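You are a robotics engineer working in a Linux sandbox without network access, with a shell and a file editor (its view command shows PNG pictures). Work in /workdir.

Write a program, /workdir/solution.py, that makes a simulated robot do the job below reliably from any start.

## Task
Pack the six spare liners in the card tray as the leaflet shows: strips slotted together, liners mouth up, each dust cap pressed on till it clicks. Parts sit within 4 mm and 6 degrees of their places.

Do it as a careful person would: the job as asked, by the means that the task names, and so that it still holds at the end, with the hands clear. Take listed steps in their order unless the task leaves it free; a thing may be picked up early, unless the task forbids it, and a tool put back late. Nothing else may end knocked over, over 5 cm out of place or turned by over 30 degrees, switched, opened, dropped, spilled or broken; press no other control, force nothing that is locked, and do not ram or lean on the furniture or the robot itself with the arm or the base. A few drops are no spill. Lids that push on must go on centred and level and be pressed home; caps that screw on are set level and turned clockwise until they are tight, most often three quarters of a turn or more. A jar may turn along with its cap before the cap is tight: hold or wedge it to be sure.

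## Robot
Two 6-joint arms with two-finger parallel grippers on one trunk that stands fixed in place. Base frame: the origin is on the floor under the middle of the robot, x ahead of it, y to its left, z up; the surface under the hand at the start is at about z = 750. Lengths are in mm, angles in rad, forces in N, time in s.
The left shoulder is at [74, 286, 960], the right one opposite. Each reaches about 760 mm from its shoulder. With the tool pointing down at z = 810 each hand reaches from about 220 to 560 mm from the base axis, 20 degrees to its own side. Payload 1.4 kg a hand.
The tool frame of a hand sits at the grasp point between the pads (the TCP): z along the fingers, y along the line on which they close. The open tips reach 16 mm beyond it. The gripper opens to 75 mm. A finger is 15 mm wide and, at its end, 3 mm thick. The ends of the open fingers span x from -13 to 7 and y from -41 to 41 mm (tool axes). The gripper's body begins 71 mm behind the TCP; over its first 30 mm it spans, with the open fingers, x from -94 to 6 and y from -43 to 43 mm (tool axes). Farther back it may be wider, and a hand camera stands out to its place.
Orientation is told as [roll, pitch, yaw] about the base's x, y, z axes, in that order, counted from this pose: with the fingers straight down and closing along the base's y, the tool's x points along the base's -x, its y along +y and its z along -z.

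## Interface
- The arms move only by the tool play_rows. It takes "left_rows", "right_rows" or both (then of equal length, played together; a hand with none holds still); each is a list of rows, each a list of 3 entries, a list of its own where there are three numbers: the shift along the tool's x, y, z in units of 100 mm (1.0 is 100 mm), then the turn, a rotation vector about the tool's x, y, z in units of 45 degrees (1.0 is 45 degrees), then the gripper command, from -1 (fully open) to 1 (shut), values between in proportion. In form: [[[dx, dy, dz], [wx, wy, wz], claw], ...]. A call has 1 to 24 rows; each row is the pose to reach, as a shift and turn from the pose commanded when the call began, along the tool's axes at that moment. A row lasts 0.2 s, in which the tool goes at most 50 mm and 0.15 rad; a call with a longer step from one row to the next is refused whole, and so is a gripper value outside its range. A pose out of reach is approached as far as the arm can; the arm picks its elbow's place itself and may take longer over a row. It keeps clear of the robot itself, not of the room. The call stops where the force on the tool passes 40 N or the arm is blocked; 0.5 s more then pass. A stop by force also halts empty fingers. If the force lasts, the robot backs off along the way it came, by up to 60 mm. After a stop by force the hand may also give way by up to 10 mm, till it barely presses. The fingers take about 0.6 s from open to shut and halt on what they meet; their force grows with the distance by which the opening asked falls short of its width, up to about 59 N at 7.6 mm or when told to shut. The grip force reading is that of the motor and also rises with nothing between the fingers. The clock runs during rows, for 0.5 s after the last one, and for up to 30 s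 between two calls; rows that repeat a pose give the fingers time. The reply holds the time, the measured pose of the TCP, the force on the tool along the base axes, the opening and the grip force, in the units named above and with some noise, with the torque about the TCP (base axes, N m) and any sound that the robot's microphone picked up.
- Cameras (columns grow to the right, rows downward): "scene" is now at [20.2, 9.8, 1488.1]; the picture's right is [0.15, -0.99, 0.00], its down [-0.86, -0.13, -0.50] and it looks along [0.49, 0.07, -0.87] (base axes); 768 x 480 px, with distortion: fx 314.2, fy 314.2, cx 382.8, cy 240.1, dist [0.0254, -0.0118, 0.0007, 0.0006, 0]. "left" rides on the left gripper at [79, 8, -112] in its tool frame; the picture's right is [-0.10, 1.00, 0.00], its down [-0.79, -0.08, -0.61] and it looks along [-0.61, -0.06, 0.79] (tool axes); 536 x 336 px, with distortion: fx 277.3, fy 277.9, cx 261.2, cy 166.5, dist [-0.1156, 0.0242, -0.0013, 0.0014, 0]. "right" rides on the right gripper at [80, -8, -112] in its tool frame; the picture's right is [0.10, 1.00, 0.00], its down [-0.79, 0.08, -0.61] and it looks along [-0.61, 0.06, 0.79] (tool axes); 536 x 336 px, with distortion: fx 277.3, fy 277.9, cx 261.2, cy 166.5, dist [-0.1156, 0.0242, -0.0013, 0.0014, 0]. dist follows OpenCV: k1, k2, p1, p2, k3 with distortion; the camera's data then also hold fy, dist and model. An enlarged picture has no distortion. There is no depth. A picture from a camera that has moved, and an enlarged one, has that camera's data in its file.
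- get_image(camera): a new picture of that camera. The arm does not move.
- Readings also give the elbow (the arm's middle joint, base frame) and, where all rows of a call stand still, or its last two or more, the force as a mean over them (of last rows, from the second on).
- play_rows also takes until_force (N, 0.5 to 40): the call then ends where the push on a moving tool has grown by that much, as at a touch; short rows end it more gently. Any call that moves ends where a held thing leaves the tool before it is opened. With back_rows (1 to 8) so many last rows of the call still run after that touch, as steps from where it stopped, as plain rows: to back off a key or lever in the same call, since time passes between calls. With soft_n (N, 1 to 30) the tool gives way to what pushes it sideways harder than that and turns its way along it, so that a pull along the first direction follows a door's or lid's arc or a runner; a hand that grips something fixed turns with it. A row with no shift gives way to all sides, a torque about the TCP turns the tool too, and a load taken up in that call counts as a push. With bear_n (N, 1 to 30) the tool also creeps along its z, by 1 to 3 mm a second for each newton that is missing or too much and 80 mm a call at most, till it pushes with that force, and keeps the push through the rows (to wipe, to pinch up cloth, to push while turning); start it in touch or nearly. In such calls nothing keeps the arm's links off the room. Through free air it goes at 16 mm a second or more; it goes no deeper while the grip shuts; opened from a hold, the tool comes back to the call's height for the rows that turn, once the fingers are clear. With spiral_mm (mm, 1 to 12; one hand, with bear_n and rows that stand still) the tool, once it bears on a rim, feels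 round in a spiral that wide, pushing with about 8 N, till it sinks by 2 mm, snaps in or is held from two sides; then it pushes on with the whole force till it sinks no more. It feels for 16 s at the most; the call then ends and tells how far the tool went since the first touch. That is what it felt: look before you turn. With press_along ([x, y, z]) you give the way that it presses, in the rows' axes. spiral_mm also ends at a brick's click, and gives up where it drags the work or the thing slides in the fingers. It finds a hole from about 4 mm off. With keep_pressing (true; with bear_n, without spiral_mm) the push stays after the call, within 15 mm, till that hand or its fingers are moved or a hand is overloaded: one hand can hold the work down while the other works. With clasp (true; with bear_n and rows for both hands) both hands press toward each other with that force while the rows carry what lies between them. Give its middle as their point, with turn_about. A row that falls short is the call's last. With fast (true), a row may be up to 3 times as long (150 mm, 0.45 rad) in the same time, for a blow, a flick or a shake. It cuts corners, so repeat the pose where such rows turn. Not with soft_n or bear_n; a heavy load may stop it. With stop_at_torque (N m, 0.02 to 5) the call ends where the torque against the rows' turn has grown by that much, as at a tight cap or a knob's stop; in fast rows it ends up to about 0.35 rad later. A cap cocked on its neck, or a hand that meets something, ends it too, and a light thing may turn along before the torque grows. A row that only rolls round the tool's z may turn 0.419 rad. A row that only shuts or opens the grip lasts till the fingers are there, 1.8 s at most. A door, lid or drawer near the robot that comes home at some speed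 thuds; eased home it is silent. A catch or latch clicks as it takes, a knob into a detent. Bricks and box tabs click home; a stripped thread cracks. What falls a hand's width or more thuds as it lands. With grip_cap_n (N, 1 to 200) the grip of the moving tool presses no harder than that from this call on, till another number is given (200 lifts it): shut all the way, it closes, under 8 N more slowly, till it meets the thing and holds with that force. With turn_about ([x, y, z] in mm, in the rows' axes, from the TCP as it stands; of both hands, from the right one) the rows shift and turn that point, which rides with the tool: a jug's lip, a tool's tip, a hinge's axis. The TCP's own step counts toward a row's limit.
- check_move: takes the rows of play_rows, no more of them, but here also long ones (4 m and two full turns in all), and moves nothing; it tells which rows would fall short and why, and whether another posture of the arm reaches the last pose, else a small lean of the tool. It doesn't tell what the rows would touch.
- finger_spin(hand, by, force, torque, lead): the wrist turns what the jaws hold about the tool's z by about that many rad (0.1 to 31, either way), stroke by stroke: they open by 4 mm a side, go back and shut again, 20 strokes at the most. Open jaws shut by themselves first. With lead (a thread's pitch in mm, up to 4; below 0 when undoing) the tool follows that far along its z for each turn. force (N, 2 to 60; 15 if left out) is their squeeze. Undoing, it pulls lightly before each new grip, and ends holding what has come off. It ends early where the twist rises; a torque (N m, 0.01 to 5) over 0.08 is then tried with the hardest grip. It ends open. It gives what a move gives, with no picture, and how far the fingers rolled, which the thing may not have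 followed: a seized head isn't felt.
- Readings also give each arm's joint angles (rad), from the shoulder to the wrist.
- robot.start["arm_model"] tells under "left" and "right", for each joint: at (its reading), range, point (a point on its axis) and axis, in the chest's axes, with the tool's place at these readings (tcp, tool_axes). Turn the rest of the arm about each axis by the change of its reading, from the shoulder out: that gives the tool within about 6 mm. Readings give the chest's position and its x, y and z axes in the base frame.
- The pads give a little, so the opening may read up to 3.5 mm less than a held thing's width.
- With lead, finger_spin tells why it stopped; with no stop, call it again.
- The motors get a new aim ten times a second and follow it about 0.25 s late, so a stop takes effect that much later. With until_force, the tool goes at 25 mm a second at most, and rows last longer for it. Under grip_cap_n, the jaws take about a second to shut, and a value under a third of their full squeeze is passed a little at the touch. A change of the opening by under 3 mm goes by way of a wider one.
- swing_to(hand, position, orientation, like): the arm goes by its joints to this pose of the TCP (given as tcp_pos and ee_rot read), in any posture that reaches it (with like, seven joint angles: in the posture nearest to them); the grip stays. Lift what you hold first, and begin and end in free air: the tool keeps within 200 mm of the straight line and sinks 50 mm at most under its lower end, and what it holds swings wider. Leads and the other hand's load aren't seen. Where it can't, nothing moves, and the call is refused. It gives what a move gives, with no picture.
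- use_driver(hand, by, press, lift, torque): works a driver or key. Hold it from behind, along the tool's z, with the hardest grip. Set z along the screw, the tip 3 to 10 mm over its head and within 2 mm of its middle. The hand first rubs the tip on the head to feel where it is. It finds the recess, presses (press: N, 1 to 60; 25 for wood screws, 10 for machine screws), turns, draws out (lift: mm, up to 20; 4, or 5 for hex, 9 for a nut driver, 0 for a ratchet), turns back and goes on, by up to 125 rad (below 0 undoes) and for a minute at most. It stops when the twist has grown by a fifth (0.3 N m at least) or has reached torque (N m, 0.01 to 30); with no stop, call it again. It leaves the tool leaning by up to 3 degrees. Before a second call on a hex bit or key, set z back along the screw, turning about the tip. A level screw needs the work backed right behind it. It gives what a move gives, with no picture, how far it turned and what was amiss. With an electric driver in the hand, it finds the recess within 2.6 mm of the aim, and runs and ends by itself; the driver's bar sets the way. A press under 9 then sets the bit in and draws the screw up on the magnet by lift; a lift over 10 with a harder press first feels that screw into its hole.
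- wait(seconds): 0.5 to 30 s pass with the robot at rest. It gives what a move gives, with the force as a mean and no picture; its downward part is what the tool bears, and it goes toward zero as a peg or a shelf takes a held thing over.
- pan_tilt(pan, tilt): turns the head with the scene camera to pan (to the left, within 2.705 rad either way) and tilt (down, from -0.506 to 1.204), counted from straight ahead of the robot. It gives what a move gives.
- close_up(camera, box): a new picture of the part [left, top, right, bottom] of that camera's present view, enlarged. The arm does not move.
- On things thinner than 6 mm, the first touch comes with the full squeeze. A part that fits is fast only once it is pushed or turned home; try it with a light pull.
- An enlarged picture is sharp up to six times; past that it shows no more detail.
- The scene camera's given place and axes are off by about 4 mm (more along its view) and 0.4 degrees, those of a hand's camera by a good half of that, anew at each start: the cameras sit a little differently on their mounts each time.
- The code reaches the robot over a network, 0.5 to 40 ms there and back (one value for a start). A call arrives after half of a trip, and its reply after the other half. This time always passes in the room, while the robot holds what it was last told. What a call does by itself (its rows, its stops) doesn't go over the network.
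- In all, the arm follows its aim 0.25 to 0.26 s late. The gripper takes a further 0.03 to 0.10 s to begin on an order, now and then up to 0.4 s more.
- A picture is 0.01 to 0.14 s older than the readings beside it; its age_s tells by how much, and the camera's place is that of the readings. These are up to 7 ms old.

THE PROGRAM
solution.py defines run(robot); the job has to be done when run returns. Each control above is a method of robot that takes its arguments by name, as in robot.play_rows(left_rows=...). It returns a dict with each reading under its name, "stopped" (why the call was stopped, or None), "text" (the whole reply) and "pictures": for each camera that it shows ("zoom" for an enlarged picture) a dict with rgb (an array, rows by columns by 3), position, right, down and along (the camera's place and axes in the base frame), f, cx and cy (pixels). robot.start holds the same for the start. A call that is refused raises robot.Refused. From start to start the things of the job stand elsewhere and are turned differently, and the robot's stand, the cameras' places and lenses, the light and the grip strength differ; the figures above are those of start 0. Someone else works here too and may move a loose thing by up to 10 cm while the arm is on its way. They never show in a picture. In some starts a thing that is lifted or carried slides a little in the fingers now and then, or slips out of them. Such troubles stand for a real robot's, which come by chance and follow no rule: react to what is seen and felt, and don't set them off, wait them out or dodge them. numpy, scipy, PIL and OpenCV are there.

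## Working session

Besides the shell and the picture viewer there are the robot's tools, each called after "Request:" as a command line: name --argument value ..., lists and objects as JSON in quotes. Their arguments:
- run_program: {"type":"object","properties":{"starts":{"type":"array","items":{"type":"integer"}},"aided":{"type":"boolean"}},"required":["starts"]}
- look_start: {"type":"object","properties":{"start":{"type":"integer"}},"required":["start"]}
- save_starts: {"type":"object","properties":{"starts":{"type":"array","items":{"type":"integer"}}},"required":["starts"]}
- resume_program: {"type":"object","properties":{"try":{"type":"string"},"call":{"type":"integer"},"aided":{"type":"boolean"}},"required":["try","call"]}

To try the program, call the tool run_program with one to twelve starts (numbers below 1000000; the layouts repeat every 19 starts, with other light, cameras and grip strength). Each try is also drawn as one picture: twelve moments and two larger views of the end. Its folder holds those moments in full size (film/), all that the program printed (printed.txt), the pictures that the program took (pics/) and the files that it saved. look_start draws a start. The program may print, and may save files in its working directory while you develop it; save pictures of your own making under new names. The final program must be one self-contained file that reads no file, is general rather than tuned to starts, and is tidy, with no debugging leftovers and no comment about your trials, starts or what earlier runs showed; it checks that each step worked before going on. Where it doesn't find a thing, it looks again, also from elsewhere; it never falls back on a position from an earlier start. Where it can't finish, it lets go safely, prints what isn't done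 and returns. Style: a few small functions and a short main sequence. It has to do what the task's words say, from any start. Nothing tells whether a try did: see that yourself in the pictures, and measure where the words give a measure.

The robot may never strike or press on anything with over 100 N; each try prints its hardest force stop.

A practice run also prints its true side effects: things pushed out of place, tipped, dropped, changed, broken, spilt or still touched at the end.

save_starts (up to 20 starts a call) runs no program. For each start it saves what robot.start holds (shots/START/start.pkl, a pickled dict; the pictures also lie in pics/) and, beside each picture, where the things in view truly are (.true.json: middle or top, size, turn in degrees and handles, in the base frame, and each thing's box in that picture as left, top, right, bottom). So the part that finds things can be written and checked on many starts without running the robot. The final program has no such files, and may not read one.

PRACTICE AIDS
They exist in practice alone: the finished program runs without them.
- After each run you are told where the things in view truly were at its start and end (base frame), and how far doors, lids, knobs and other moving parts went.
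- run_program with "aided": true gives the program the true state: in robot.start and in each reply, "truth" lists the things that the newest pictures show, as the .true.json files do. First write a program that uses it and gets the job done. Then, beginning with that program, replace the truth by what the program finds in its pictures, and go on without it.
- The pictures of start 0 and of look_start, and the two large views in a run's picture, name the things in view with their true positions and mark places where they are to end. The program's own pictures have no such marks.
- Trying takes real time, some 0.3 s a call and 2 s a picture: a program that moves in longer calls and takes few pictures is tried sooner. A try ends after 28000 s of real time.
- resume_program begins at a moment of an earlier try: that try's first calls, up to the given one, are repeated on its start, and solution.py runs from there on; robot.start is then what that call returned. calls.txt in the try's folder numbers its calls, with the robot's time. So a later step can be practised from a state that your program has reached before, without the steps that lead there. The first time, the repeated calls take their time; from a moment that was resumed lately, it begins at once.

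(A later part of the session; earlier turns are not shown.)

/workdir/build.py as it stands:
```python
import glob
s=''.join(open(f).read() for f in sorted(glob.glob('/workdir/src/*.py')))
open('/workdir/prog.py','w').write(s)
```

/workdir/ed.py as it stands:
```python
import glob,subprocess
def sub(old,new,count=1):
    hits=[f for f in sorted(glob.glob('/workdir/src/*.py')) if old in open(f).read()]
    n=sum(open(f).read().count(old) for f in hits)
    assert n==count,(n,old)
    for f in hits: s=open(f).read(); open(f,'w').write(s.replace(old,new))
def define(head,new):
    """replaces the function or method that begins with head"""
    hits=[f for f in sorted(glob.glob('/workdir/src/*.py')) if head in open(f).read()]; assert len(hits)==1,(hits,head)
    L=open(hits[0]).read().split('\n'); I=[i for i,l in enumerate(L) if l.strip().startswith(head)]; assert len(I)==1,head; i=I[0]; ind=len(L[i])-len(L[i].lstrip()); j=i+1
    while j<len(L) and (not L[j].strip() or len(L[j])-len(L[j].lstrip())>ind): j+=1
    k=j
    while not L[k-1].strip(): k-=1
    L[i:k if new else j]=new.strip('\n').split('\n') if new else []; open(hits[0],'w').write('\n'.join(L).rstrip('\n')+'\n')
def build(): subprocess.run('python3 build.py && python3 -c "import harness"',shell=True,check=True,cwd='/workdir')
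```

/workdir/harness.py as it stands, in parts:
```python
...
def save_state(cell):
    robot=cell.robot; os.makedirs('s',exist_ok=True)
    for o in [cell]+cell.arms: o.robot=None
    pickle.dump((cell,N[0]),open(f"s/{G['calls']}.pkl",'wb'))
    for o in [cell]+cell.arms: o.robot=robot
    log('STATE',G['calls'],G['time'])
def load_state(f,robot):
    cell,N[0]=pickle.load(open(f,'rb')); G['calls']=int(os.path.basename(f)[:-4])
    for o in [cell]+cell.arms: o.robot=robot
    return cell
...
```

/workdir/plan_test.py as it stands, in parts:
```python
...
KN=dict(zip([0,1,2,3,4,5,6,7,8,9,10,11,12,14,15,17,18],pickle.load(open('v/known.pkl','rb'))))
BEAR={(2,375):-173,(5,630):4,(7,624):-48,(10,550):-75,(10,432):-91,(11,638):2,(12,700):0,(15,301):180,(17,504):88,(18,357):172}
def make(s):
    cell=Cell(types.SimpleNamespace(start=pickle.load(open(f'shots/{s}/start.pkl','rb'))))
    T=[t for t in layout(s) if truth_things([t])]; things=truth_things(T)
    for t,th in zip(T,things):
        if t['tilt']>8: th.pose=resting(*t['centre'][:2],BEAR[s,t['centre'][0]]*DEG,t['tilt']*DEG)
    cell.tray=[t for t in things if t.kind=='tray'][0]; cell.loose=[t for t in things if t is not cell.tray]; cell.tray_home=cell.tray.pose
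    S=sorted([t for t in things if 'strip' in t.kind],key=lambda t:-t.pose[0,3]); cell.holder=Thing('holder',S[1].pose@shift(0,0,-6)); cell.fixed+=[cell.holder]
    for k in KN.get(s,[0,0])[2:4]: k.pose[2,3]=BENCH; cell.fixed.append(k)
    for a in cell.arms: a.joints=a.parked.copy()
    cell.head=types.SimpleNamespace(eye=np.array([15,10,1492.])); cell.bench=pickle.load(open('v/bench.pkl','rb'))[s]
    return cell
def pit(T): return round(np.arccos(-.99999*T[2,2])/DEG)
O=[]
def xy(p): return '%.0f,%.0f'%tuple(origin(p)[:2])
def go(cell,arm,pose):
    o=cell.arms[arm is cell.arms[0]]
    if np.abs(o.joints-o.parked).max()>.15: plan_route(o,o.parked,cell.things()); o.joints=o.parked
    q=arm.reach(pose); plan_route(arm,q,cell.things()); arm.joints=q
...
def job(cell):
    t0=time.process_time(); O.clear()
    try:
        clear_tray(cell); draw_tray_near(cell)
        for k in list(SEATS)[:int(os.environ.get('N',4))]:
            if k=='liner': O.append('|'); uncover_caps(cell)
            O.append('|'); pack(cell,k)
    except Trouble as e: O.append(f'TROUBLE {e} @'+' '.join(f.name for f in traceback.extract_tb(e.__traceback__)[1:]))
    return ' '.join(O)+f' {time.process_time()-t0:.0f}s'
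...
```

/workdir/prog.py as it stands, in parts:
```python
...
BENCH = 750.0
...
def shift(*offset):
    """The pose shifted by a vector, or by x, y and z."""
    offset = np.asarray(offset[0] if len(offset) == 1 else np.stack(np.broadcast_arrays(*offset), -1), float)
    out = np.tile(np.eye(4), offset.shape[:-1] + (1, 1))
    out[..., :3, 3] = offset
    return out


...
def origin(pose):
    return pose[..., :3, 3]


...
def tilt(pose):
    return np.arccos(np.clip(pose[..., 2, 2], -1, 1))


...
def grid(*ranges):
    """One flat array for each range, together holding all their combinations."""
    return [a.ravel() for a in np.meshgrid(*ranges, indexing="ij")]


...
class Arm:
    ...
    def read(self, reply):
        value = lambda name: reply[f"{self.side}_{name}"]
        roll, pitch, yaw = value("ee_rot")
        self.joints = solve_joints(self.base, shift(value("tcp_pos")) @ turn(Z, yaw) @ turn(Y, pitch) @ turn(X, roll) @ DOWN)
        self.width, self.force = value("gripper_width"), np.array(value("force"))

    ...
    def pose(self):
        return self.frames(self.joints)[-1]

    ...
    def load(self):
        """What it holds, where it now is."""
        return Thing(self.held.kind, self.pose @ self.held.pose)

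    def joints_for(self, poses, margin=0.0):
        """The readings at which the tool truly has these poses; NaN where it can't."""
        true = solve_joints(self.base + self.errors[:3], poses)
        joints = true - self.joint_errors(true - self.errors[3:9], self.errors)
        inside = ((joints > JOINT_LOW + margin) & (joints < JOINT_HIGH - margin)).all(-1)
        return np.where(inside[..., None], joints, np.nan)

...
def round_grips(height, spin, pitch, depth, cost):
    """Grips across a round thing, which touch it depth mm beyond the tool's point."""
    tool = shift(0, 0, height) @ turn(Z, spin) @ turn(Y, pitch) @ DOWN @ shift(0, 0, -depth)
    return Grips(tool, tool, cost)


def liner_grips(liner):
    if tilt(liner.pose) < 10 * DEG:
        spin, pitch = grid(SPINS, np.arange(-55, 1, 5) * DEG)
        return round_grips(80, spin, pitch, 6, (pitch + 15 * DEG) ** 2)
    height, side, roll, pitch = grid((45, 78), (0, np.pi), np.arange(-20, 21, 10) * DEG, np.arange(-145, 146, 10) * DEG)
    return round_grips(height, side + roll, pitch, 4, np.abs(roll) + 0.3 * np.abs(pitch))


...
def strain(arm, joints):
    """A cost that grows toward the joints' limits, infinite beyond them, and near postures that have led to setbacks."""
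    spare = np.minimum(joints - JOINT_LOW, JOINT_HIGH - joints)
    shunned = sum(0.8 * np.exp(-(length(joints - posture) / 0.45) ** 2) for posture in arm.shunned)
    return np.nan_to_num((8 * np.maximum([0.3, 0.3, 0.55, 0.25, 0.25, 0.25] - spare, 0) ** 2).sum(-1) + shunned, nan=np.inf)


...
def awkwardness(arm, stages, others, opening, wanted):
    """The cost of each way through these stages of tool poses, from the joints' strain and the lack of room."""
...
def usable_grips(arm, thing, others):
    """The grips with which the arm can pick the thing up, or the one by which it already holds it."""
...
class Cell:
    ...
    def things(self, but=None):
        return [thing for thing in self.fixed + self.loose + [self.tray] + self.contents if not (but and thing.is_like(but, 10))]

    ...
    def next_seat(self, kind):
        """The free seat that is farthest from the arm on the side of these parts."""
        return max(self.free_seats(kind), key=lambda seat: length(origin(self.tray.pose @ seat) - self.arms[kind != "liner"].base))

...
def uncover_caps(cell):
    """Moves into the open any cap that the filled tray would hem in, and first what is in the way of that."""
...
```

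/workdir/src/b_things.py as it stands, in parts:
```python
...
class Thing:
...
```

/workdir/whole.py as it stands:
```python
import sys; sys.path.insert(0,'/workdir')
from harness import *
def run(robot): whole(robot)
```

```bash
cd /workdir && python3 - <<'E'
s=open('harness.py').read()
s=s.replace("    for o in [cell]+cell.arms: o.robot=robot\n    return cell","    for o in [cell]+cell.arms: o.robot=robot\n    for a in cell.arms: a.shunned=getattr(a,'shunned',[])\n    return cell")
open('harness.py','w').write(s)
s=open('plan_test.py').read()
s=s.replace("def make(s):\n","def make(n):\n    s=n%19\n")
s=s.replace("    for a in cell.arms: a.joints=a.parked.copy()\n","""    for a in cell.arms: a.joints=a.parked.copy()
    if n>=19:
        import glob
        E=pickle.load(open('v/errors.pkl','rb')); rng=np.random.default_rng(n)
        for a,e in zip(cell.arms,E[rng.integers(len(E))]): a.errors=e
        d=shift(*rng.normal(0,5,2),0)
        for t in cell.loose+cell.fixed[2:]+[cell.tray]: t.pose=d@t.pose
        cell.tray_home=cell.tray.pose
""")
s=s.replace("            if k=='liner': O.append('|'); uncover_caps(cell)","            if k=='liner': O.append('|'); cell.tray.pose=shift(-float(os.environ.get('D',0)),0,0)@cell.tray.pose; uncover_caps(cell)")
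s=s.replace("for k in KN.get(s,[0,0])[2:4]: k.pose[2,3]=BENCH; cell.fixed.append(k)","for k in KN.get(s,[0,0])[2:4]: k.pose[2,3]=BENCH; cell.fixed.append(Thing(k.kind,k.pose.copy()))")
open('plan_test.py','w').write(s)
from harness import *
import glob
E=[]
for d in sorted(glob.glob('runs/0[345]*/s')):
    f=sorted(glob.glob(d+'/*.pkl'))[:1]
    try: c=load_state(f[0],None)
    except Exception as e: continue
    e=[a.errors for a in c.arms]
    if len(e[0])==21 and not any(np.allclose(e[0],x[0],atol=.3) for x in E): E.append(e)
pickle.dump(E,open('v/errors.pkl','wb')); print(len(E))
E
time D=10 python3 plan_test.py $(seq 19 37) 2>&1 | cut -c1-330
```

```text
27
Still running in the background as job /tmp/bash_jobs.1000/9deb64064358 (pid 11522).
```

```bash
cat /tmp/bash_jobs.1000/9deb64064358/stdout
```

```text
27
19: | r0.6/20s3,0a0q-0.6 | r0.8/20s0,0a30q-0.0 r0.8/20s0,0a30q-0.3 | | l0.3/45 l0.5/35 l0.2/30 l0.2/30 l0.2/30 l0.2/30 | r0.0/15 r0.0/15 r0.0/15 r0.0/15 r0.2/25 r0.2/25 55s
20: TRAYl4.9[-40,-60] | r3.1/45s5,0a0q-0.9 | r1.1/40s0,0a30q-0.3 r1.2/30s0,0a30q-0.7 | l2.2/35>l410,-130 l6.8/48>c350,-290 TROUBLE no clear route for the left arm @uncover_caps set_aside f_down go plan_route 28s
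21: TRAYl4.7[-60,-60] | r7.8/45s5,6a0q-0.9 | r1.0/35s0,0a30q-0.4 r1.6/25s3,0a30q-0.7 | | TRAYl0.1[64,55] l0.3/45 l0.5/40 l0.5/40 l0.2/30 l0.2/30 l2.6/65f>l350,330 l0.2/30 | l0.5/35 l0.1/20 l0.7/40 r0.9/43 l1.5/48 r0.3/30 63s
22: | r0.0/20s0,0a0q-0.5 | r0.9/30s0,0a-30q0.1 r0.8/20s0,0a30q-0.2 | | l0.3/45 l0.2/30 l0.2/30 l0.2/30 l0.2/30 l0.2/30 | l0.2/0 r0.1/20 r0.1/20 r0.0/15 r0.0/15 r0.2/25 65s
23: TRAYl5.0[-40,0] | r32.8/50s12,12a65q-1.0 REGRIP[ 490. -150.]0.4[50. 35.] | r2.0/40s3,0a30q-0.7 r9.5/60s5,2a-30q-1.0 REGRIP[ 490. -120.]1.2[60. 25.] | l4.7/48>c410,490 | TRAYl0.0[42,0] l0.2/40 l0.2/30 l1.0/55 l0.2/30 l0.2/30 l0.2/30 | l0.3/30 l0.6/35 l0.1/20 l0.2/25 r0.3/30 r0.1/20 57s
24: TRAYl4.3[-60,-40] | r0.6/20s3,0a0q-0.6 | r1.3/15s0,0a30q0.0 r0.8/20s0,0a-30q-0.3 | | TRAYl0.0[63,36] l0.2/35 l0.2/30 l0.2/30 l0.2/30 l0.2/30 l6.4/85f REGRIP[356. 180.]6.0[85. 55.] | l0.1/20 l0.1/5 r0.3/30 r0.2/25 r0.1/20 r0.0/15 78s
25: | r0.6/20s3,0a0q-0.6 | r1.6/40s0,0a-30q-0.0 r0.8/20s0,0a-30q-0.3 | | l0.3/45 l0.5/40 l0.2/30 l0.2/30 l0.2/30 l1.2/25 | l0.0/15 r0.2/25 r0.1/20 r0.0/15 r0.0/10 r1.1/43 70s
26: | r0.0/25s0,0a0q-0.5 | r0.8/30s0,0a30q0.2 r0.8/25s0,0a-30q-0.1 | | l0.2/35 l0.2/30 l0.2/30 l0.2/30 l0.2/30 l6.7/125f REGRIP[310. 268.]6.1[125.  55.] | l0.0/10 l0.1/5 l0.1/15 r0.1/20 r0.0/15 r0.0/15 86s
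27: | r11.0/45s6,8a0q-0.9 | r0.8/25s0,0a30q-0.4 r1.8/30s3,0a-30q-0.7 | | l0.2/35 l1.0/55 l0.2/30 l0.2/30 l0.2/30 l0.2/30 | r0.3/30 r0.1/20 r0.1/20 r0.0/15 r0.3/30 CAPr3.1[-35,20] r1.1/45 47s
28: TRAYl5.0[20,-20] | r0.4/40s0,0a0q-0.2 | r1.0/35s0,0a-30q0.3 r0.8/25s0,0a30q0.0 | | TRAYl0.0[-8,16] l0.2/40 l0.2/30 l0.3/30 l0.2/30 l0.2/30 l0.2/30 | l0.0/10 l0.0/15 l0.0/15 r0.2/20 r0.1/20 l0.3/25 82s
29: l2.2/25f>l510,10 | r0.5/35s0,0a0q-0.5 | r0.9/30s0,0a30q0.1 r0.8/25s0,0a30q-0.2 | | l0.2/35 l0.2/30 l0.2/30 l0.2/30 l0.2/30 l3.8/75f>l570,170 l0.3/30 | l0.0/10 l0.0/10 l0.0/10 l0.0/15 l0.2/20 r0.0/15 106s
30: TRAYl4.8[-20,-40] | r0.2/35s0,0a0q-0.6 | r1.0/35s0,0a30q0.1 r0.8/25s0,0a30q-0.2 | | TRAYl0.0[25,33] l0.2/40 l0.2/30 l0.2/30 l0.2/30 l0.2/30 l6.5/85f REGRIP[326. 210.]6.0[85. 55.] | l0.1/20 l0.2/25 l0.0/10 l0.1/0 r0.3/30 r0.3/30 90s
31: TRAYl4.1[-20,-20] | r6.3/30s5,4a0q-0.9 | r1.0/35s0,0a-30q-0.3 r1.3/25s0,0a-30q-0.7 | | TRAYl0.0[23,15] l0.3/45 l0.3/30 l0.2/30 l0.2/30 l0.2/30 TROUBLE no arm can carry the next liner @pack fetch 33s
32: | r0.0/15s0,0a0q-0.2 | r0.8/20s0,0a-30q0.3 r0.8/25s0,0a30q0.1 | | l0.2/35 l0.3/20 l0.2/30 l0.2/30 l0.3/20 l1.2/25 | r0.0/15 r0.0/10 r0.0/10 r0.1/20 r0.1/5 r1.5/5 63s
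33: | r2.3/45s5,0a0q-0.8 | r1.2/40s0,0a30q-0.2 r1.0/30s0,0a30q-0.7 | | l0.3/45 l0.2/30 l1.0/55 l0.2/30 l0.2/30 l0.2/30 | l0.1/20 l0.3/30 r0.3/30 r0.1/20 r0.1/20 CAPr3.6[-35,20] r1.6/48 54s
34: TRAYl4.3[-40,-20] | r0.1/30s0,0a0q-0.5 | r0.8/25s0,0a30q0.1 r0.8/25s0,0a30q-0.1 | | TRAYl0.0[42,17] l0.3/45 l0.2/30 l0.6/45 l0.2/30 l0.2/30 l7.4/85f REGRIP[326. 240.]4.4[85. 40.]>l310,310 l0.2/30 | l0.0/10 l0.0/10 l0.0/10 r0.2/25 r0.2/25 l1.0/30 93s
35: | r0.2/15s0,0a0q-0.6 | r0.8/20s0,0a30q0.1 r0.8/20s0,0a30q-0.2 | r2.2/0>c310,-330 | l0.2/40 l0.3/35 r0.3/20 l0.2/30 l0.2/30 l0.2/30 | r0.1/20 r0.0/15 r0.0/10 r0.0/10 r0.0/10 r0.1/0 82s
36: TRAYl4.3[-40,-20] | r0.6/35s0,0a0q-0.7 | r0.8/25s0,0a30q0.0 r0.8/25s0,0a30q-0.3 | | TRAYl0.0[42,17] l0.2/40 l0.4/35 l0.2/30 l0.2/30 l0.2/30 l6.6/115f REGRIP[310. 238.]6.1[115.  55.] | l0.3/30 l0.0/15 l0.4/30 r0.3/30 r0.2/25 r0.5/35 88s
37: TRAYl4.8[-60,-20] | r1.7/30s5,0a0q-0.8 | r0.8/30s0,0a30q-0.2 r0.8/25s0,0a30q-0.6 | | TRAYl0.0[63,18] l0.3/45 l0.2/35 l1.2/25 l0.2/30 l0.2/30 l2.7/65f>l350,370 l0.2/30 | l0.3/30 l0.0/15 l0.4/30 l0.3/5 r0.2/25 r0.1/20 101s
```

```bash
cd /workdir && cat > t.py <<'E'
from plan_test import *
np.set_printoptions(precision=2,suppress=True,linewidth=170)
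for n in (12,31,50,69,88,107,126,145):
    cell=make(n); L=[t for t in cell.loose if tilt(t.pose)>.5][0]; cell.loose=[t for t in cell.loose if t.kind=='cap']+[L]
    cell.packed=[Thing(k,s) for k in ('long strip','short strip') for s in SEATS[k]]
    for i in range(5): cell.packed.append(Thing('liner',cell.next_seat('liner')))
    arm=cell.arms[0]; others=cell.things(but=L); o=[]
    for h,d in ((45,4),(30,4),(22,4),(22,10)):
        side, roll, pitch = grid((0, np.pi), np.arange(-20, 21, 10) * DEG, np.arange(-165, 166, 5) * DEG)
        g=round_grips(h,side+roll,pitch,d,0*pitch); picks=L.pose@g.closing
        st=[picks,picks@shift(0,0,-90),shift(0,0,44)@picks]
        j=arm.joints_for(np.array(st),.04); ok=strain(arm,j).max(0)<np.inf; c=awkwardness(arm,st,others,75,14)
        o.append(f'h{h}: reach {sorted(set(abs(pitch[ok]/DEG).round().astype(int).tolist()))[:1]} fine {sorted(set(abs(pitch[c<9]/DEG).round().astype(int).tolist()))} {c.min():.1f}')
    print(n,origin(L.pose),*o,len(usable_grips(arm,L,others).cost),[ (t.kind,origin(t.pose).round()) for t in cell.fixed if t.kind=='leaflet'][:n==12])
E
python3 t.py; ./sm 038_start12 | tail -12; ./sm 036_start12 | tail
```

```text
12 [637.5 255.  778.5] h45: reach [125] fine [125, 130] 0.0 h30: reach [120] fine [120, 125, 130] 0.0 h22: reach [120] fine [120, 125, 130] 0.0 h22: reach [120] fine [120, 125, 130, 135] 0.0 4 [('leaflet', array([737.,  41., 750.]))]
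31 [638.82 258.04 778.5 ] h45: reach [130] fine [130] 0.1 h30: reach [125] fine [125, 130] 0.0 h22: reach [120] fine [120, 125, 130] 0.0 h22: reach [120] fine [120, 125, 130, 135] 0.0 0 []
50 [635.11 258.35 778.5 ] h45: reach [120] fine [120, 125, 130] 0.0 h30: reach [120] fine [120, 125, 130] 0.0 h22: reach [115] fine [115, 120, 125, 130] 0.0 h22: reach [115] fine [115, 120, 125, 130, 135] 0.0 5 []
69 [639.19 268.31 778.5 ] h45: reach [125] fine [125, 130] 0.0 h30: reach [120] fine [120, 125, 130] 0.0 h22: reach [120] fine [120, 125, 130] 0.0 h22: reach [115] fine [115, 120, 125, 130, 135] 0.0 5 []
88 [634.8  249.71 778.5 ] h45: reach [120] fine [120, 125, 130] 0.0 h30: reach [120] fine [120, 125, 130] 0.0 h22: reach [115] fine [115, 120, 125, 130] 0.0 h22: reach [115] fine [115, 120, 125, 130, 135] 0.0 5 []
107 [628.06 254.78 778.5 ] h45: reach [120] fine [120, 125, 130] 0.0 h30: reach [120] fine [120, 125, 130] 0.0 h22: reach [115] fine [115, 120, 125, 130] 0.0 h22: reach [115] fine [115, 120, 125, 130, 135] 0.0 5 []
126 [638.07 266.62 778.5 ] h45: reach [130] fine [130] 0.2 h30: reach [125] fine [125, 130] 0.0 h22: reach [125] fine [125, 130] 0.0 h22: reach [125] fine [125, 130, 135] 0.0 0 []
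145 [638.47 244.46 778.5 ] h45: reach [125] fine [125, 130] 0.1 h30: reach [125] fine [125, 130] 0.0 h22: reach [120] fine [120, 125, 130] 0.0 h22: reach [120] fine [120, 125, 130, 135] 0.0 1 []
#153 right short strip 1.36 [559 -268] -> [443 -11] [19.8 20]
#0 right short strip 5]
#0 right short strip -5]
SETBACK #282 the short strip does not find its grooves @ 
#0 right short strip 8]
#0 right short strip -8]
SETBACK #377 the short strip does not go down to the floor @ 
#0 right short strip 0]
#249 right short strip 3.50 [46 0 40] tilt160 -> [736 -90] [179.2 19.2]
SETBACK #249 there is no room to rest the short strip @ put_strip regrip_strip regrip rest_on_bench
#257 right short strip 3.50 [46 0 40] tilt160 -> [736 -90] [179.2 19.2]
SETBACK #257 there is no room to rest the short strip @ put_strip regrip_strip regrip rest_on_bench
#265 right short strip 3.50 [46 0 40] tilt160 -> [736 -90] [179.2 19.2]
SETBACK #265 there is no room to rest the short strip @ put_strip regrip_strip regrip rest_on_bench
#273 right short strip 3.50 [46 0 40] tilt160 -> [736 -90] [179.2 19.2]
SETBACK #273 there is no room to rest the short strip @ put_strip regrip_strip regrip rest_on_bench
REGRIP [520 -120] 0.25 [19.7 19.7]
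END 287 537.3 96
```

```bash
cd /workdir && cat > t.py <<'E'
from ed import *
sub("grid((45, 78), (0, np.pi), np.arange(-20, 21, 10) * DEG, np.arange(-145, 146, 10) * DEG)","grid((25, 45, 78), (0, np.pi), np.arange(-20, 21, 10) * DEG, np.arange(-145, 146, 5) * DEG)")
sub("np.abs(roll) + 0.3 * np.abs(pitch))","np.abs(roll) + 0.3 * np.abs(pitch) + 0.4 * (height < 40))")
build()
E
python3 t.py; time D=10 python3 plan_test.py 31 126 145 43 45 48 2>&1 | cut -c1-330
```

```text
31: TRAYl4.1[-20,-20] | r6.3/30s5,4a0q-0.9 | r1.0/35s0,0a-30q-0.3 r1.3/25s0,0a-30q-0.7 | | TRAYl0.0[23,15] l0.3/45 l0.3/30 l0.2/30 l0.2/30 l0.2/30 l6.9/130f REGRIP[356. 210.]6.1[130.  55.] | l0.1/20 r0.3/30 r0.3/30 r0.1/20 r0.1/20 r0.0/10 89s
126: TRAYl4.0[-20,-40] | r10.2/35s6,8a0q-0.8 | r0.8/25s0,0a30q-0.3 r1.4/20s3,0a-30q-0.6 | | TRAYl0.0[25,33] l0.3/45 l0.3/35 l0.2/30 l0.2/30 l0.2/30 l7.1/130f REGRIP[356. 210.]6.1[130.  55.] | l0.2/25 r0.4/30 r0.3/30 r0.1/20 r0.1/20 r0.0/15 89s
145: | r7.7/30s5,6a0q-0.9 | r1.6/35s0,0a-30q-0.3 r1.4/25s3,0a-30q-0.5 | | l0.3/45 l0.2/30 l0.2/30 l0.2/30 l0.2/30 l6.9/130f REGRIP[356. 210.]6.1[130.  55.] | l0.2/25 r0.3/30 r0.3/25 r0.1/20 r0.1/20 r0.0/10 95s
43: TRAYl4.3[-60,-20] | r0.7/20s3,0a0q-0.6 | r0.9/25s0,0a30q-0.0 r0.8/15s0,0a-30q-0.4 | | TRAYl0.0[62,18] l0.2/35 l0.2/30 l0.2/30 l0.2/30 l0.2/30 l3.1/75f | l0.0/15 l0.1/20 r0.4/30 r0.2/25 r0.1/20 r0.0/15 119s
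45: | r0.1/25s0,0a0q-0.6 | r0.8/30s0,0a30q0.1 r0.8/25s0,0a30q-0.2 | | l0.2/35 l0.2/30 l0.2/30 l0.2/30 l0.2/30 l6.6/120f REGRIP[310. 268.]6.1[120.  55.] | l0.0/10 l0.0/5 l0.1/15 r0.1/20 r0.1/20 r0.0/10 114s
48: l2.1/20f>l390,-90 TRAYl4.3[-20,-40] | r1.2/25s5,0a0q-0.7 | r1.0/35s0,0a-30q-0.1 r0.8/25s0,0a30q-0.4 | | TRAYl0.0[25,33] l0.2/35 l0.2/30 l0.2/30 l0.2/30 l0.2/30 l3.8/75f>l570,190 l0.2/30 | l0.0/10 l0.0/10 l0.0/10 l0.1/20 r0.2/25 l0.2/15 123s
real	6m21.115s
user	10m23.451s
sys	0m5.907s
```

```bash
cd /workdir && cp whole.py solution.py && cp -r src bak/src_055
```

```text
(no output)
```

Request:
run_program --starts '[80,99,69,88,73,77,84,90,81,87]' --aided true

```text
start 80: the program ran to its end; ended at 1376 s after 671 calls; force stops 0; side effects: none; picture: runs/055_start80/film.png
truly, at the start (base frame, mm): brown card tray middle [511.0, 54.0, 777.0], turned 7.0 degrees; long card strip middle [660.0, -120.0, 789.0], turned -90.0 degrees; short card strip middle [570.0, -120.0, 789.0], turned -90.0 degrees; short card strip middle [615.0, -120.0, 789.0], turned -90.0 degrees; spare glass liner middle [399.0, 220.0, 812.0], turned -1.0 degrees; spare glass liner middle [394.0, 302.0, 812.0], turned -82.0 degrees; spare glass liner middle [534.0, 358.0, 818.0], turned -90.0 degrees; spare glass liner middle [717.0, 403.0, 812.0], turned -147.0 degrees; spare glass liner middle [654.0, 239.0, 812.0], turned -110.0 degrees; spare glass liner middle [431.0, 389.0, 812.0], turned -74.0 degrees; yellow dust cap middle [703.0, 87.0, 758.0], turned 85.0 degrees; yellow dust cap middle [451.0, -90.0, 758.0], turned -95.0 degrees; yellow dust cap middle [469.0, -309.0, 758.0], turned 165.0 degrees; yellow dust cap middle [522.0, 186.0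, 758.0], turned 142.0 degrees; yellow dust cap middle [425.0, -155.0, 758.0], turned -155.0 degrees; yellow dust cap middle [546.0, -247.0, 758.0], turned 80.0 degrees
truly, at the end (base frame, mm): brown card tray middle [500.0, 56.0, 777.0], turned 3.0 degrees; long card strip middle [500.0, 56.0, 787.0], turned -177.0 degrees; short card strip middle [532.0, 57.0, 787.0], turned -87.0 degrees; short card strip middle [467.0, 55.0, 787.0], turned -87.0 degrees; spare glass liner middle [436.0, 20.0, 816.0], turned 51.0 degrees; spare glass liner middle [434.0, 86.0, 816.0], turned -151.0 degrees; spare glass liner middle [499.0, 22.0, 816.0], turned -103.0 degrees; spare glass liner middle [564.0, 91.0, 816.0], turned 172.0 degrees; spare glass liner middle [565.0, 28.0, 816.0], turned -152.0 degrees; spare glass liner middle [499.0, 89.0, 816.0], turned -146.0 degrees; yellow dust cap middle [436.0, 20.0, 877.0], turned 14.0 degrees; yellow dust cap middle [565.0, 28.0, 877.0], turned -136.0 degrees; yellow dust cap middle [434.0, 86.0, 877.0], turned -179.0 degrees; yellow dust cap middle [499.0, 89.0, 877.0], turned 144.0 degrees; yellow dust cap middle [564.0, 91.0, 877.0], turned -138.0 degrees; yellow dust cap middle [499.0, 22.0, 877.0], turned -172.0 degrees
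Setback: a pose is out of the right arm's reach.
Setback: a pose is out of the right arm's reach.
The tray is packed.

start 99: the program ran to its end; ended at 1625 s after 798 calls; force stops 0; side effects: none; picture: runs/055_start99/film.png
truly, at the start (base frame, mm): brown card tray middle [511.0, 54.0, 777.0], turned 7.0 degrees; long card strip middle [660.0, -120.0, 789.0], turned -90.0 degrees; short card strip middle [570.0, -120.0, 789.0], turned -90.0 degrees; short card strip middle [615.0, -120.0, 789.0], turned -90.0 degrees; spare glass liner middle [399.0, 220.0, 812.0], turned -1.0 degrees; spare glass liner middle [394.0, 302.0, 812.0], turned -82.0 degrees; spare glass liner middle [534.0, 358.0, 818.0], turned -90.0 degrees; spare glass liner middle [717.0, 403.0, 812.0], turned -147.0 degrees; spare glass liner middle [654.0, 239.0, 812.0], turned -110.0 degrees; spare glass liner middle [431.0, 389.0, 812.0], turned -74.0 degrees; yellow dust cap middle [703.0, 87.0, 758.0], turned 85.0 degrees; yellow dust cap middle [451.0, -90.0, 758.0], turned -95.0 degrees; yellow dust cap middle [469.0, -309.0, 758.0], turned 165.0 degrees; yellow dust cap middle [522.0, 186.0, 758.0], turned 142.0 degrees; yellow dust cap middle [425.0, -155.0, 758.0], turned -155.0 degrees; yellow dust cap middle [546.0, -247.0, 758.0], turned 80.0 degrees
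truly, at the end (base frame, mm): brown card tray middle [495.0, 53.0, 777.0], turned 4.0 degrees; long card strip middle [495.0, 53.0, 787.0], turned -176.0 degrees; short card strip middle [527.0, 55.0, 787.0], turned -86.0 degrees; short card strip middle [463.0, 51.0, 787.0], turned -86.0 degrees; spare glass liner middle [430.0, 16.0, 816.0], turned 17.0 degrees; spare glass liner middle [429.0, 82.0, 816.0], turned -64.0 degrees; spare glass liner middle [494.0, 22.0, 816.0], turned -176.0 degrees; spare glass liner middle [555.0, 91.0, 816.0], turned -175.0 degrees; spare glass liner middle [563.0, 26.0, 816.0], turned -150.0 degrees; spare glass liner middle [494.0, 88.0, 816.0], turned -100.0 degrees; yellow dust cap middle [430.0, 16.0, 877.0], turned 14.0 degrees; yellow dust cap middle [494.0, 88.0, 877.0], turned -91.0 degrees; yellow dust cap middle [494.0, 22.0, 877.0], turned -177.0 degrees; yellow dust cap middle [555.0, 91.0, 877.0], turned -155.0 degrees; yellow dust cap middle [563.0, 26.0, 877.0], turned -107.0 degrees; yellow dust cap middle [429.0, 82.0, 877.0], turned 119.0 degrees
Setback: a pose is out of the right arm's reach.
Setback: the short strip does not find its grooves.
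Setback: the short strip does not find its grooves.
Setback: a cap is not where it was.
The tray is packed.

start 69: the program ran to its end; ended at 1752 s after 837 calls; force stops 0; side effects: none; picture: runs/055_start69/film.png
truly, at the start (base frame, mm): brown card tray middle [479.0, 26.0, 777.0], turned 82.0 degrees; long card strip middle [610.0, -270.0, 789.0], turned -90.0 degrees; short card strip middle [520.0, -270.0, 789.0], turned -90.0 degrees; short card strip middle [565.0, -270.0, 789.0], turned -90.0 degrees; spare glass liner middle [363.0, 362.0, 812.0], turned 133.0 degrees; spare glass liner middle [661.0, 121.0, 812.0], turned 179.0 degrees; spare glass liner middle [311.0, 91.0, 812.0], turned -89.0 degrees; spare glass liner middle [598.0, 472.0, 812.0], turned -88.0 degrees; spare glass liner middle [356.0, 197.0, 812.0], turned -174.0 degrees; spare glass liner middle [700.0, 255.0, 778.0], turned -89.0 degrees; yellow dust cap middle [549.0, -157.0, 758.0], turned 79.0 degrees; yellow dust cap middle [330.0, -209.0, 758.0], turned -163.0 degrees; yellow dust cap middle [440.0, -205.0, 758.0], turned -59.0 degrees; yellow dust cap middle [324.0, -41.0, 758.0], turned -35.0 degrees; yellow dust cap middle [464.0, -453.0, 758.0], turned -169.0 degrees; yellow dust cap middle [502.0, -386.0, 758.0], turned -42.0 degrees
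truly, at the end (base frame, mm): brown card tray middle [473.0, 50.0, 777.0], turned 79.0 degrees; long card strip middle [474.0, 50.0, 787.0], turned -101.0 degrees; short card strip middle [480.0, 81.0, 787.0], turned 169.0 degrees; short card strip middle [467.0, 18.0, 787.0], turned 169.0 degrees; spare glass liner middle [504.0, 45.0, 816.0], turned 129.0 degrees; spare glass liner middle [427.0, -5.0, 816.0], turned 127.0 degrees; spare glass liner middle [439.0, 58.0, 816.0], turned -55.0 degrees; spare glass liner middle [492.0, -18.0, 816.0], turned -156.0 degrees; spare glass liner middle [517.0, 109.0, 816.0], turned 86.0 degrees; spare glass liner middle [452.0, 120.0, 816.0], turned 89.0 degrees; yellow dust cap middle [427.0, -5.0, 877.0], turned 83.0 degrees; yellow dust cap middle [504.0, 45.0, 877.0], turned 112.0 degrees; yellow dust cap middle [439.0, 58.0, 877.0], turned -11.0 degrees; yellow dust cap middle [517.0, 109.0, 877.0], turned 74.0 degrees; yellow dust cap middle [452.0, 120.0, 877.0], turned -150.0 degrees; yellow dust cap middle [492.0, -18.0, 877.0], turned -83.0 degrees
Setback: a pose is out of the right arm's reach.
Setback: the liner does not go down into its cell.
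Setback: the liner does not go down into its cell.
Setback: row 10 steps farther than a row can; nothing moved.
Setback: row 10 steps farther than a row can; nothing moved.
Setback: a cap does not click on.
Setback: a cap does not click on.
The tray is packed.

start 88: the program ran to its end; ended at 282 s after 128 calls; force stops 0; side effects: none; picture: runs/055_start88/film.png
truly, at the start (base frame, mm): brown card tray middle [479.0, 26.0, 777.0], turned 82.0 degrees; long card strip middle [610.0, -270.0, 789.0], turned -90.0 degrees; short card strip middle [520.0, -270.0, 789.0], turned -90.0 degrees; short card strip middle [565.0, -270.0, 789.0], turned -90.0 degrees; spare glass liner middle [363.0, 362.0, 812.0], turned 133.0 degrees; spare glass liner middle [661.0, 121.0, 812.0], turned 179.0 degrees; spare glass liner middle [311.0, 91.0, 812.0], turned -89.0 degrees; spare glass liner middle [598.0, 472.0, 812.0], turned -88.0 degrees; spare glass liner middle [356.0, 197.0, 812.0], turned -174.0 degrees; spare glass liner middle [700.0, 255.0, 778.0], turned -89.0 degrees; yellow dust cap middle [549.0, -157.0, 758.0], turned 79.0 degrees; yellow dust cap middle [330.0, -209.0, 758.0], turned -163.0 degrees; yellow dust cap middle [440.0, -205.0, 758.0], turned -59.0 degrees; yellow dust cap middle [324.0, -41.0, 758.0], turned -35.0 degrees; yellow dust cap middle [464.0, -453.0, 758.0], turned -169.0 degrees; yellow dust cap middle [502.0, -386.0, 758.0], turned -42.0 degrees
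truly, at the end (base frame, mm): brown card tray middle [485.0, 26.0, 777.0], turned 81.0 degrees; long card strip middle [485.0, 26.0, 787.0], turned -99.0 degrees; short card strip middle [439.0, -108.0, 751.0], turned 169.0 degrees; short card strip middle [565.0, -270.0, 789.0], turned -90.0 degrees; spare glass liner middle [363.0, 362.0, 812.0], turned 133.0 degrees; spare glass liner middle [661.0, 121.0, 812.0], turned 179.0 degrees; spare glass liner middle [311.0, 91.0, 812.0], turned -89.0 degrees; spare glass liner middle [598.0, 472.0, 812.0], turned -88.0 degrees; spare glass liner middle [356.0, 197.0, 812.0], turned -174.0 degrees; spare glass liner middle [700.0, 255.0, 778.0], turned -89.0 degrees; yellow dust cap middle [549.0, -157.0, 758.0], turned 79.0 degrees; yellow dust cap middle [330.0, -209.0, 758.0], turned -163.0 degrees; yellow dust cap middle [440.0, -205.0, 758.0], turned -59.0 degrees; yellow dust cap middle [324.0, -41.0, 758.0], turned -35.0 degrees; yellow dust cap middle [464.0, -453.0, 758.0], turned -169.0 degrees; yellow dust cap middle [502.0, -386.0, 758.0], turned -42.0 degrees
Setback: there is no room to rest the short strip.
Setback: there is no room to rest the short strip.
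Setback: there is no room to rest the short strip.
Setback: there is no room to rest the short strip.
Setback: there is no room to rest the short strip.
Giving up: there is no room to rest the short strip. Not done: 2 x short strip, 6 x liner, 6 x cap.

start 73: the program ran to its end; ended at 1277 s after 608 calls; force stops 0; side effects: none; picture: runs/055_start73/film.png
truly, at the start (base frame, mm): brown card tray middle [439.0, -92.0, 777.0], turned 2.0 degrees; long card strip middle [560.0, -320.0, 789.0], turned -90.0 degrees; short card strip middle [470.0, -320.0, 789.0], turned -90.0 degrees; short card strip middle [515.0, -320.0, 789.0], turned -90.0 degrees; spare glass liner middle [603.0, 73.0, 812.0], turned -85.0 degrees; spare glass liner middle [454.0, 408.0, 812.0], turned 170.0 degrees; spare glass liner middle [304.0, 185.0, 812.0], turned -159.0 degrees; spare glass liner middle [621.0, 354.0, 812.0], turned -67.0 degrees; spare glass liner middle [317.0, 338.0, 812.0], turned -46.0 degrees; spare glass liner middle [455.0, 36.0, 812.0], turned -161.0 degrees; yellow dust cap middle [481.0, -463.0, 758.0], turned -143.0 degrees; yellow dust cap middle [331.0, -210.0, 758.0], turned -91.0 degrees; yellow dust cap middle [267.0, -177.0, 758.0], turned 53.0 degrees; yellow dust cap middle [305.0, 64.0, 758.0], turned -24.0 degrees; yellow dust cap middle [291.0, -69.0, 758.0], turned 17.0 degrees; yellow dust cap middle [347.0, -498.0, 758.0], turned -146.0 degrees
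truly, at the end (base frame, mm): brown card tray middle [437.0, -95.0, 777.0], turned 1.0 degrees; long card strip middle [437.0, -95.0, 787.0], turned 1.0 degrees; short card strip middle [469.0, -94.0, 787.0], turned 91.0 degrees; short card strip middle [405.0, -96.0, 787.0], turned 91.0 degrees; spare glass liner middle [501.0, -59.0, 816.0], turned -95.0 degrees; spare glass liner middle [375.0, -128.0, 816.0], turned 61.0 degrees; spare glass liner middle [371.0, -62.0, 816.0], turned -112.0 degrees; spare glass liner middle [504.0, -125.0, 816.0], turned -117.0 degrees; spare glass liner middle [436.0, -60.0, 816.0], turned -146.0 degrees; spare glass liner middle [436.0, -127.0, 816.0], turned 130.0 degrees; yellow dust cap middle [436.0, -127.0, 877.0], turned 158.0 degrees; yellow dust cap middle [436.0, -60.0, 877.0], turned -30.0 degrees; yellow dust cap middle [501.0, -59.0, 877.0], turned -65.0 degrees; yellow dust cap middle [504.0, -125.0, 877.0], turned -128.0 degrees; yellow dust cap middle [371.0, -62.0, 877.0], turned -11.0 degrees; yellow dust cap middle [375.0, -128.0, 877.0], turned 36.0 degrees
The tray is packed.

start 77: the program ran to its end; ended at 1533 s after 736 calls; force stops 0; side effects: none; picture: runs/055_start77/film.png
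truly, at the start (base frame, mm): brown card tray middle [491.0, 127.0, 777.0], turned -94.0 degrees; long card strip middle [610.0, -170.0, 789.0], turned -90.0 degrees; short card strip middle [520.0, -170.0, 789.0], turned -90.0 degrees; short card strip middle [565.0, -170.0, 789.0], turned -90.0 degrees; spare glass liner middle [334.0, 475.0, 812.0], turned -110.0 degrees; spare glass liner middle [350.0, 207.0, 812.0], turned 101.0 degrees; spare glass liner middle [625.0, 174.0, 812.0], turned 31.0 degrees; spare glass liner middle [481.0, 581.0, 812.0], turned 33.0 degrees; spare glass liner middle [681.0, 335.0, 812.0], turned -14.0 degrees; spare glass liner middle [383.0, 329.0, 812.0], turned -143.0 degrees; yellow dust cap middle [556.0, -36.0, 758.0], turned 6.0 degrees; yellow dust cap middle [350.0, 115.0, 758.0], turned 0.0 degrees; yellow dust cap middle [438.0, -349.0, 758.0], turned 0.0 degrees; yellow dust cap middle [617.0, 94.0, 758.0], turned 173.0 degrees; yellow dust cap middle [332.0, -188.0, 758.0], turned -33.0 degrees; yellow dust cap middle [351.0, -62.0, 758.0], turned -65.0 degrees
truly, at the end (base frame, mm): brown card tray middle [481.0, 123.0, 777.0], turned -94.0 degrees; long card strip middle [481.0, 123.0, 787.0], turned -94.0 degrees; short card strip middle [483.0, 156.0, 787.0], turned 176.0 degrees; short card strip middle [478.0, 91.0, 787.0], turned 176.0 degrees; spare glass liner middle [450.0, 191.0, 816.0], turned 140.0 degrees; spare glass liner middle [446.0, 127.0, 816.0], turned 23.0 degrees; spare glass liner middle [517.0, 187.0, 816.0], turned -106.0 degrees; spare glass liner middle [514.0, 121.0, 816.0], turned 11.0 degrees; spare glass liner middle [506.0, 56.0, 816.0], turned -64.0 degrees; spare glass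 liner middle [444.0, 60.0, 816.0], turned 153.0 degrees; yellow dust cap middle [506.0, 56.0, 877.0], turned -43.0 degrees; yellow dust cap middle [450.0, 191.0, 877.0], turned 41.0 degrees; yellow dust cap middle [444.0, 60.0, 877.0], turned 128.0 degrees; yellow dust cap middle [514.0, 121.0, 877.0], turned -99.0 degrees; yellow dust cap middle [446.0, 127.0, 877.0], turned -21.0 degrees; yellow dust cap middle [517.0, 187.0, 877.0], turned -41.0 degrees
Setback: the long strip does not find its grooves.
Setback: a cap is not where it was.
The tray is packed.

start 84: the program ran to its end; ended at 1197 s after 584 calls; force stops 0; side effects: none; picture: runs/055_start84/film.png
truly, at the start (base frame, mm): brown card tray middle [410.0, 13.0, 777.0], turned 90.0 degrees; long card strip middle [610.0, -220.0, 789.0], turned -90.0 degrees; short card strip middle [520.0, -220.0, 789.0], turned -90.0 degrees; short card strip middle [565.0, -220.0, 789.0], turned -90.0 degrees; spare glass liner middle [353.0, 362.0, 812.0], turned -102.0 degrees; spare glass liner middle [565.0, 89.0, 812.0], turned 97.0 degrees; spare glass liner middle [423.0, 167.0, 812.0], turned 7.0 degrees; spare glass liner middle [382.0, 273.0, 812.0], turned 32.0 degrees; spare glass liner middle [401.0, 508.0, 812.0], turned -144.0 degrees; spare glass liner middle [720.0, 402.0, 812.0], turned 153.0 degrees; yellow dust cap middle [433.0, -138.0, 758.0], turned 37.0 degrees; yellow dust cap middle [529.0, -103.0, 758.0], turned 48.0 degrees; yellow dust cap middle [435.0, -403.0, 758.0], turned -114.0 degrees; yellow dust cap middle [548.0, -13.0, 758.0], turned 38.0 degrees; yellow dust cap middle [712.0, -196.0, 758.0], turned 92.0 degrees; yellow dust cap middle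 [325.0, -200.0, 758.0], turned -7.0 degrees
truly, at the end (base frame, mm): brown card tray middle [408.0, 16.0, 777.0], turned 86.0 degrees; long card strip middle [408.0, 16.0, 787.0], turned -94.0 degrees; short card strip middle [410.0, 48.0, 787.0], turned 176.0 degrees; short card strip middle [405.0, -17.0, 787.0], turned 176.0 degrees; spare glass liner middle [379.0, 80.0, 816.0], turned 168.0 degrees; spare glass liner middle [433.0, -53.0, 816.0], turned 33.0 degrees; spare glass liner middle [369.0, -48.0, 816.0], turned -56.0 degrees; spare glass liner middle [374.0, 18.0, 816.0], turned -16.0 degrees; spare glass liner middle [443.0, 77.0, 816.0], turned 80.0 degrees; spare glass liner middle [440.0, 11.0, 816.0], turned 93.0 degrees; yellow dust cap middle [440.0, 11.0, 877.0], turned 48.0 degrees; yellow dust cap middle [374.0, 18.0, 877.0], turned 51.0 degrees; yellow dust cap middle [379.0, 80.0, 877.0], turned -42.0 degrees; yellow dust cap middle [433.0, -53.0, 877.0], turned -40.0 degrees; yellow dust cap middle [369.0, -48.0, 877.0], turned 87.0 degrees; yellow dust cap middle [443.0, 77.0, 877.0], turned -40.0 degrees
Setback: a cap is not where it was.
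The tray is packed.

start 90: the program ran to its end; ended at 1223 s after 600 calls; force stops 0; side effects: none; picture: runs/055_start90/film.png
truly, at the start (base frame, mm): brown card tray middle [453.0, 74.0, 777.0], turned -174.0 degrees; long card strip middle [610.0, -120.0, 789.0], turned -90.0 degrees; short card strip middle [520.0, -120.0, 789.0], turned -90.0 degrees; short card strip middle [565.0, -120.0, 789.0], turned -90.0 degrees; spare glass liner middle [714.0, 427.0, 812.0], turned 64.0 degrees; spare glass liner middle [439.0, 212.0, 812.0], turned 9.0 degrees; spare glass liner middle [354.0, 314.0, 812.0], turned -36.0 degrees; spare glass liner middle [383.0, 441.0, 812.0], turned -91.0 degrees; spare glass liner middle [531.0, 219.0, 812.0], turned 121.0 degrees; spare glass liner middle [632.0, 543.0, 813.0], turned -137.0 degrees; yellow dust cap middle [613.0, 134.0, 758.0], turned -63.0 degrees; yellow dust cap middle [328.0, -90.0, 758.0], turned 137.0 degrees; yellow dust cap middle [545.0, -236.0, 758.0], turned 116.0 degrees; yellow dust cap middle [739.0, -128.0, 758.0], turned 147.0 degrees; yellow dust cap middle [370.0, -176.0, 758.0], turned 120.0 degrees; yellow dust cap middle [449.0, -225.0, 758.0], turned 125.0 degrees
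truly, at the end (base frame, mm): brown card tray middle [450.0, 83.0, 777.0], turned -178.0 degrees; long card strip middle [450.0, 83.0, 787.0], turned -178.0 degrees; short card strip middle [483.0, 84.0, 787.0], turned -87.0 degrees; short card strip middle [417.0, 82.0, 787.0], turned -88.0 degrees; spare glass liner middle [517.0, 52.0, 816.0], turned 12.0 degrees; spare glass liner middle [449.0, 114.0, 816.0], turned -31.0 degrees; spare glass liner middle [381.0, 114.0, 816.0], turned -139.0 degrees; spare glass liner middle [388.0, 50.0, 816.0], turned -163.0 degrees; spare glass liner middle [514.0, 119.0, 816.0], turned 157.0 degrees; spare glass liner middle [451.0, 48.0, 816.0], turned 151.0 degrees; yellow dust cap middle [381.0, 114.0, 877.0], turned 10.0 degrees; yellow dust cap middle [514.0, 119.0, 877.0], turned 138.0 degrees; yellow dust cap middle [449.0, 114.0, 877.0], turned -104.0 degrees; yellow dust cap middle [388.0, 50.0, 877.0], turned -151.0 degrees; yellow dust cap middle [517.0, 52.0, 877.0], turned 152.0 degrees; yellow dust cap middle [451.0, 48.0, 877.0], turned 68.0 degrees
Setback: a cap is not where it was.
The tray is packed.

start 81: the program ran to its end; ended at 1450 s after 669 calls; force stops 0; side effects: none; picture: runs/055_start81/film.png
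truly, at the start (base frame, mm): brown card tray middle [457.0, 80.0, 777.0], turned 79.0 degrees; long card strip middle [560.0, -220.0, 789.0], turned -90.0 degrees; short card strip middle [470.0, -220.0, 789.0], turned -90.0 degrees; short card strip middle [515.0, -220.0, 789.0], turned -90.0 degrees; spare glass liner middle [328.0, 435.0, 812.0], turned 3.0 degrees; spare glass liner middle [301.0, 162.0, 812.0], turned 111.0 degrees; spare glass liner middle [279.0, 77.0, 812.0], turned 179.0 degrees; spare glass liner middle [296.0, 247.0, 812.0], turned -171.0 degrees; spare glass liner middle [625.0, 369.0, 812.0], turned 66.0 degrees; spare glass liner middle [630.0, 248.0, 805.0], turned 163.0 degrees; yellow dust cap middle [407.0, -108.0, 758.0], turned -90.0 degrees; yellow dust cap middle [392.0, -353.0, 758.0], turned 17.0 degrees; yellow dust cap middle [274.0, -243.0, 758.0], turned -55.0 degrees; yellow dust cap middle [540.0, -389.0, 758.0], turned -78.0 degrees; yellow dust cap middle [338.0, -107.0, 758.0], turned 160.0 degrees; yellow dust cap middle [351.0, -231.0, 758.0], turned -46.0 degrees
truly, at the end (base frame, mm): brown card tray middle [441.0, 81.0, 777.0], turned 77.0 degrees; long card strip middle [441.0, 81.0, 787.0], turned -102.0 degrees; short card strip middle [448.0, 112.0, 787.0], turned 167.0 degrees; short card strip middle [433.0, 49.0, 787.0], turned 167.0 degrees; spare glass liner middle [470.0, 75.0, 816.0], turned -33.0 degrees; spare glass liner middle [488.0, 138.0, 816.0], turned 144.0 degrees; spare glass liner middle [410.0, 90.0, 816.0], turned -130.0 degrees; spare glass liner middle [395.0, 25.0, 816.0], turned 71.0 degrees; spare glass liner middle [456.0, 11.0, 816.0], turned 15.0 degrees; spare glass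 liner middle [423.0, 154.0, 816.0], turned 139.0 degrees; yellow dust cap middle [488.0, 138.0, 877.0], turned -131.0 degrees; yellow dust cap middle [410.0, 90.0, 877.0], turned 153.0 degrees; yellow dust cap middle [395.0, 25.0, 877.0], turned 112.0 degrees; yellow dust cap middle [470.0, 75.0, 877.0], turned 61.0 degrees; yellow dust cap middle [423.0, 154.0, 877.0], turned -140.0 degrees; yellow dust cap middle [456.0, 11.0, 877.0], turned -14.0 degrees
Setback: a cap is not where it was.
The tray is packed.

start 87: the program ran to its end; ended at 1437 s after 663 calls; force stops 0; side effects: none; picture: runs/055_start87/film.png
truly, at the start (base frame, mm): brown card tray middle [477.0, 127.0, 777.0], turned -2.0 degrees; long card strip middle [560.0, -170.0, 789.0], turned -90.0 degrees; short card strip middle [470.0, -170.0, 789.0], turned -90.0 degrees; short card strip middle [515.0, -170.0, 789.0], turned -90.0 degrees; spare glass liner middle [315.0, 305.0, 812.0], turned -115.0 degrees; spare glass liner middle [434.0, 390.0, 818.0], turned -90.0 degrees; spare glass liner middle [514.0, 590.0, 812.0], turned 98.0 degrees; spare glass liner middle [609.0, 526.0, 812.0], turned 120.0 degrees; spare glass liner middle [309.0, 192.0, 812.0], turned 130.0 degrees; spare glass liner middle [638.0, 325.0, 799.0], turned 91.0 degrees; yellow dust cap middle [490.0, -20.0, 758.0], turned 171.0 degrees; yellow dust cap middle [322.0, -256.0, 758.0], turned -133.0 degrees; yellow dust cap middle [310.0, 84.0, 758.0], turned 31.0 degrees; yellow dust cap middle [289.0, -103.0, 758.0], turned -101.0 degrees; yellow dust cap middle [424.0, -33.0, 758.0], turned -126.0 degrees; yellow dust cap middle [653.0, -194.0, 758.0], turned 150.0 degrees
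truly, at the end (base frame, mm): brown card tray middle [473.0, 108.0, 777.0], turned -1.0 degrees; long card strip middle [473.0, 109.0, 787.0], turned 179.0 degrees; short card strip middle [505.0, 108.0, 787.0], turned -91.0 degrees; short card strip middle [441.0, 109.0, 787.0], turned -91.0 degrees; spare glass liner middle [475.0, 143.0, 816.0], turned -86.0 degrees; spare glass liner middle [473.0, 76.0, 816.0], turned -121.0 degrees; spare glass liner middle [538.0, 140.0, 816.0], turned 23.0 degrees; spare glass liner middle [538.0, 75.0, 816.0], turned 50.0 degrees; spare glass liner middle [409.0, 77.0, 816.0], turned 28.0 degrees; spare glass liner middle [411.0, 143.0, 816.0], turned 57.0 degrees; yellow dust cap middle [473.0, 76.0, 877.0], turned 141.0 degrees; yellow dust cap middle [411.0, 143.0, 877.0], turned -164.0 degrees; yellow dust cap middle [475.0, 143.0, 877.0], turned 135.0 degrees; yellow dust cap middle [538.0, 140.0, 877.0], turned 32.0 degrees; yellow dust cap middle [538.0, 75.0, 877.0], turned 174.0 degrees; yellow dust cap middle [409.0, 77.0, 877.0], turned 122.0 degrees
The tray is packed.
```

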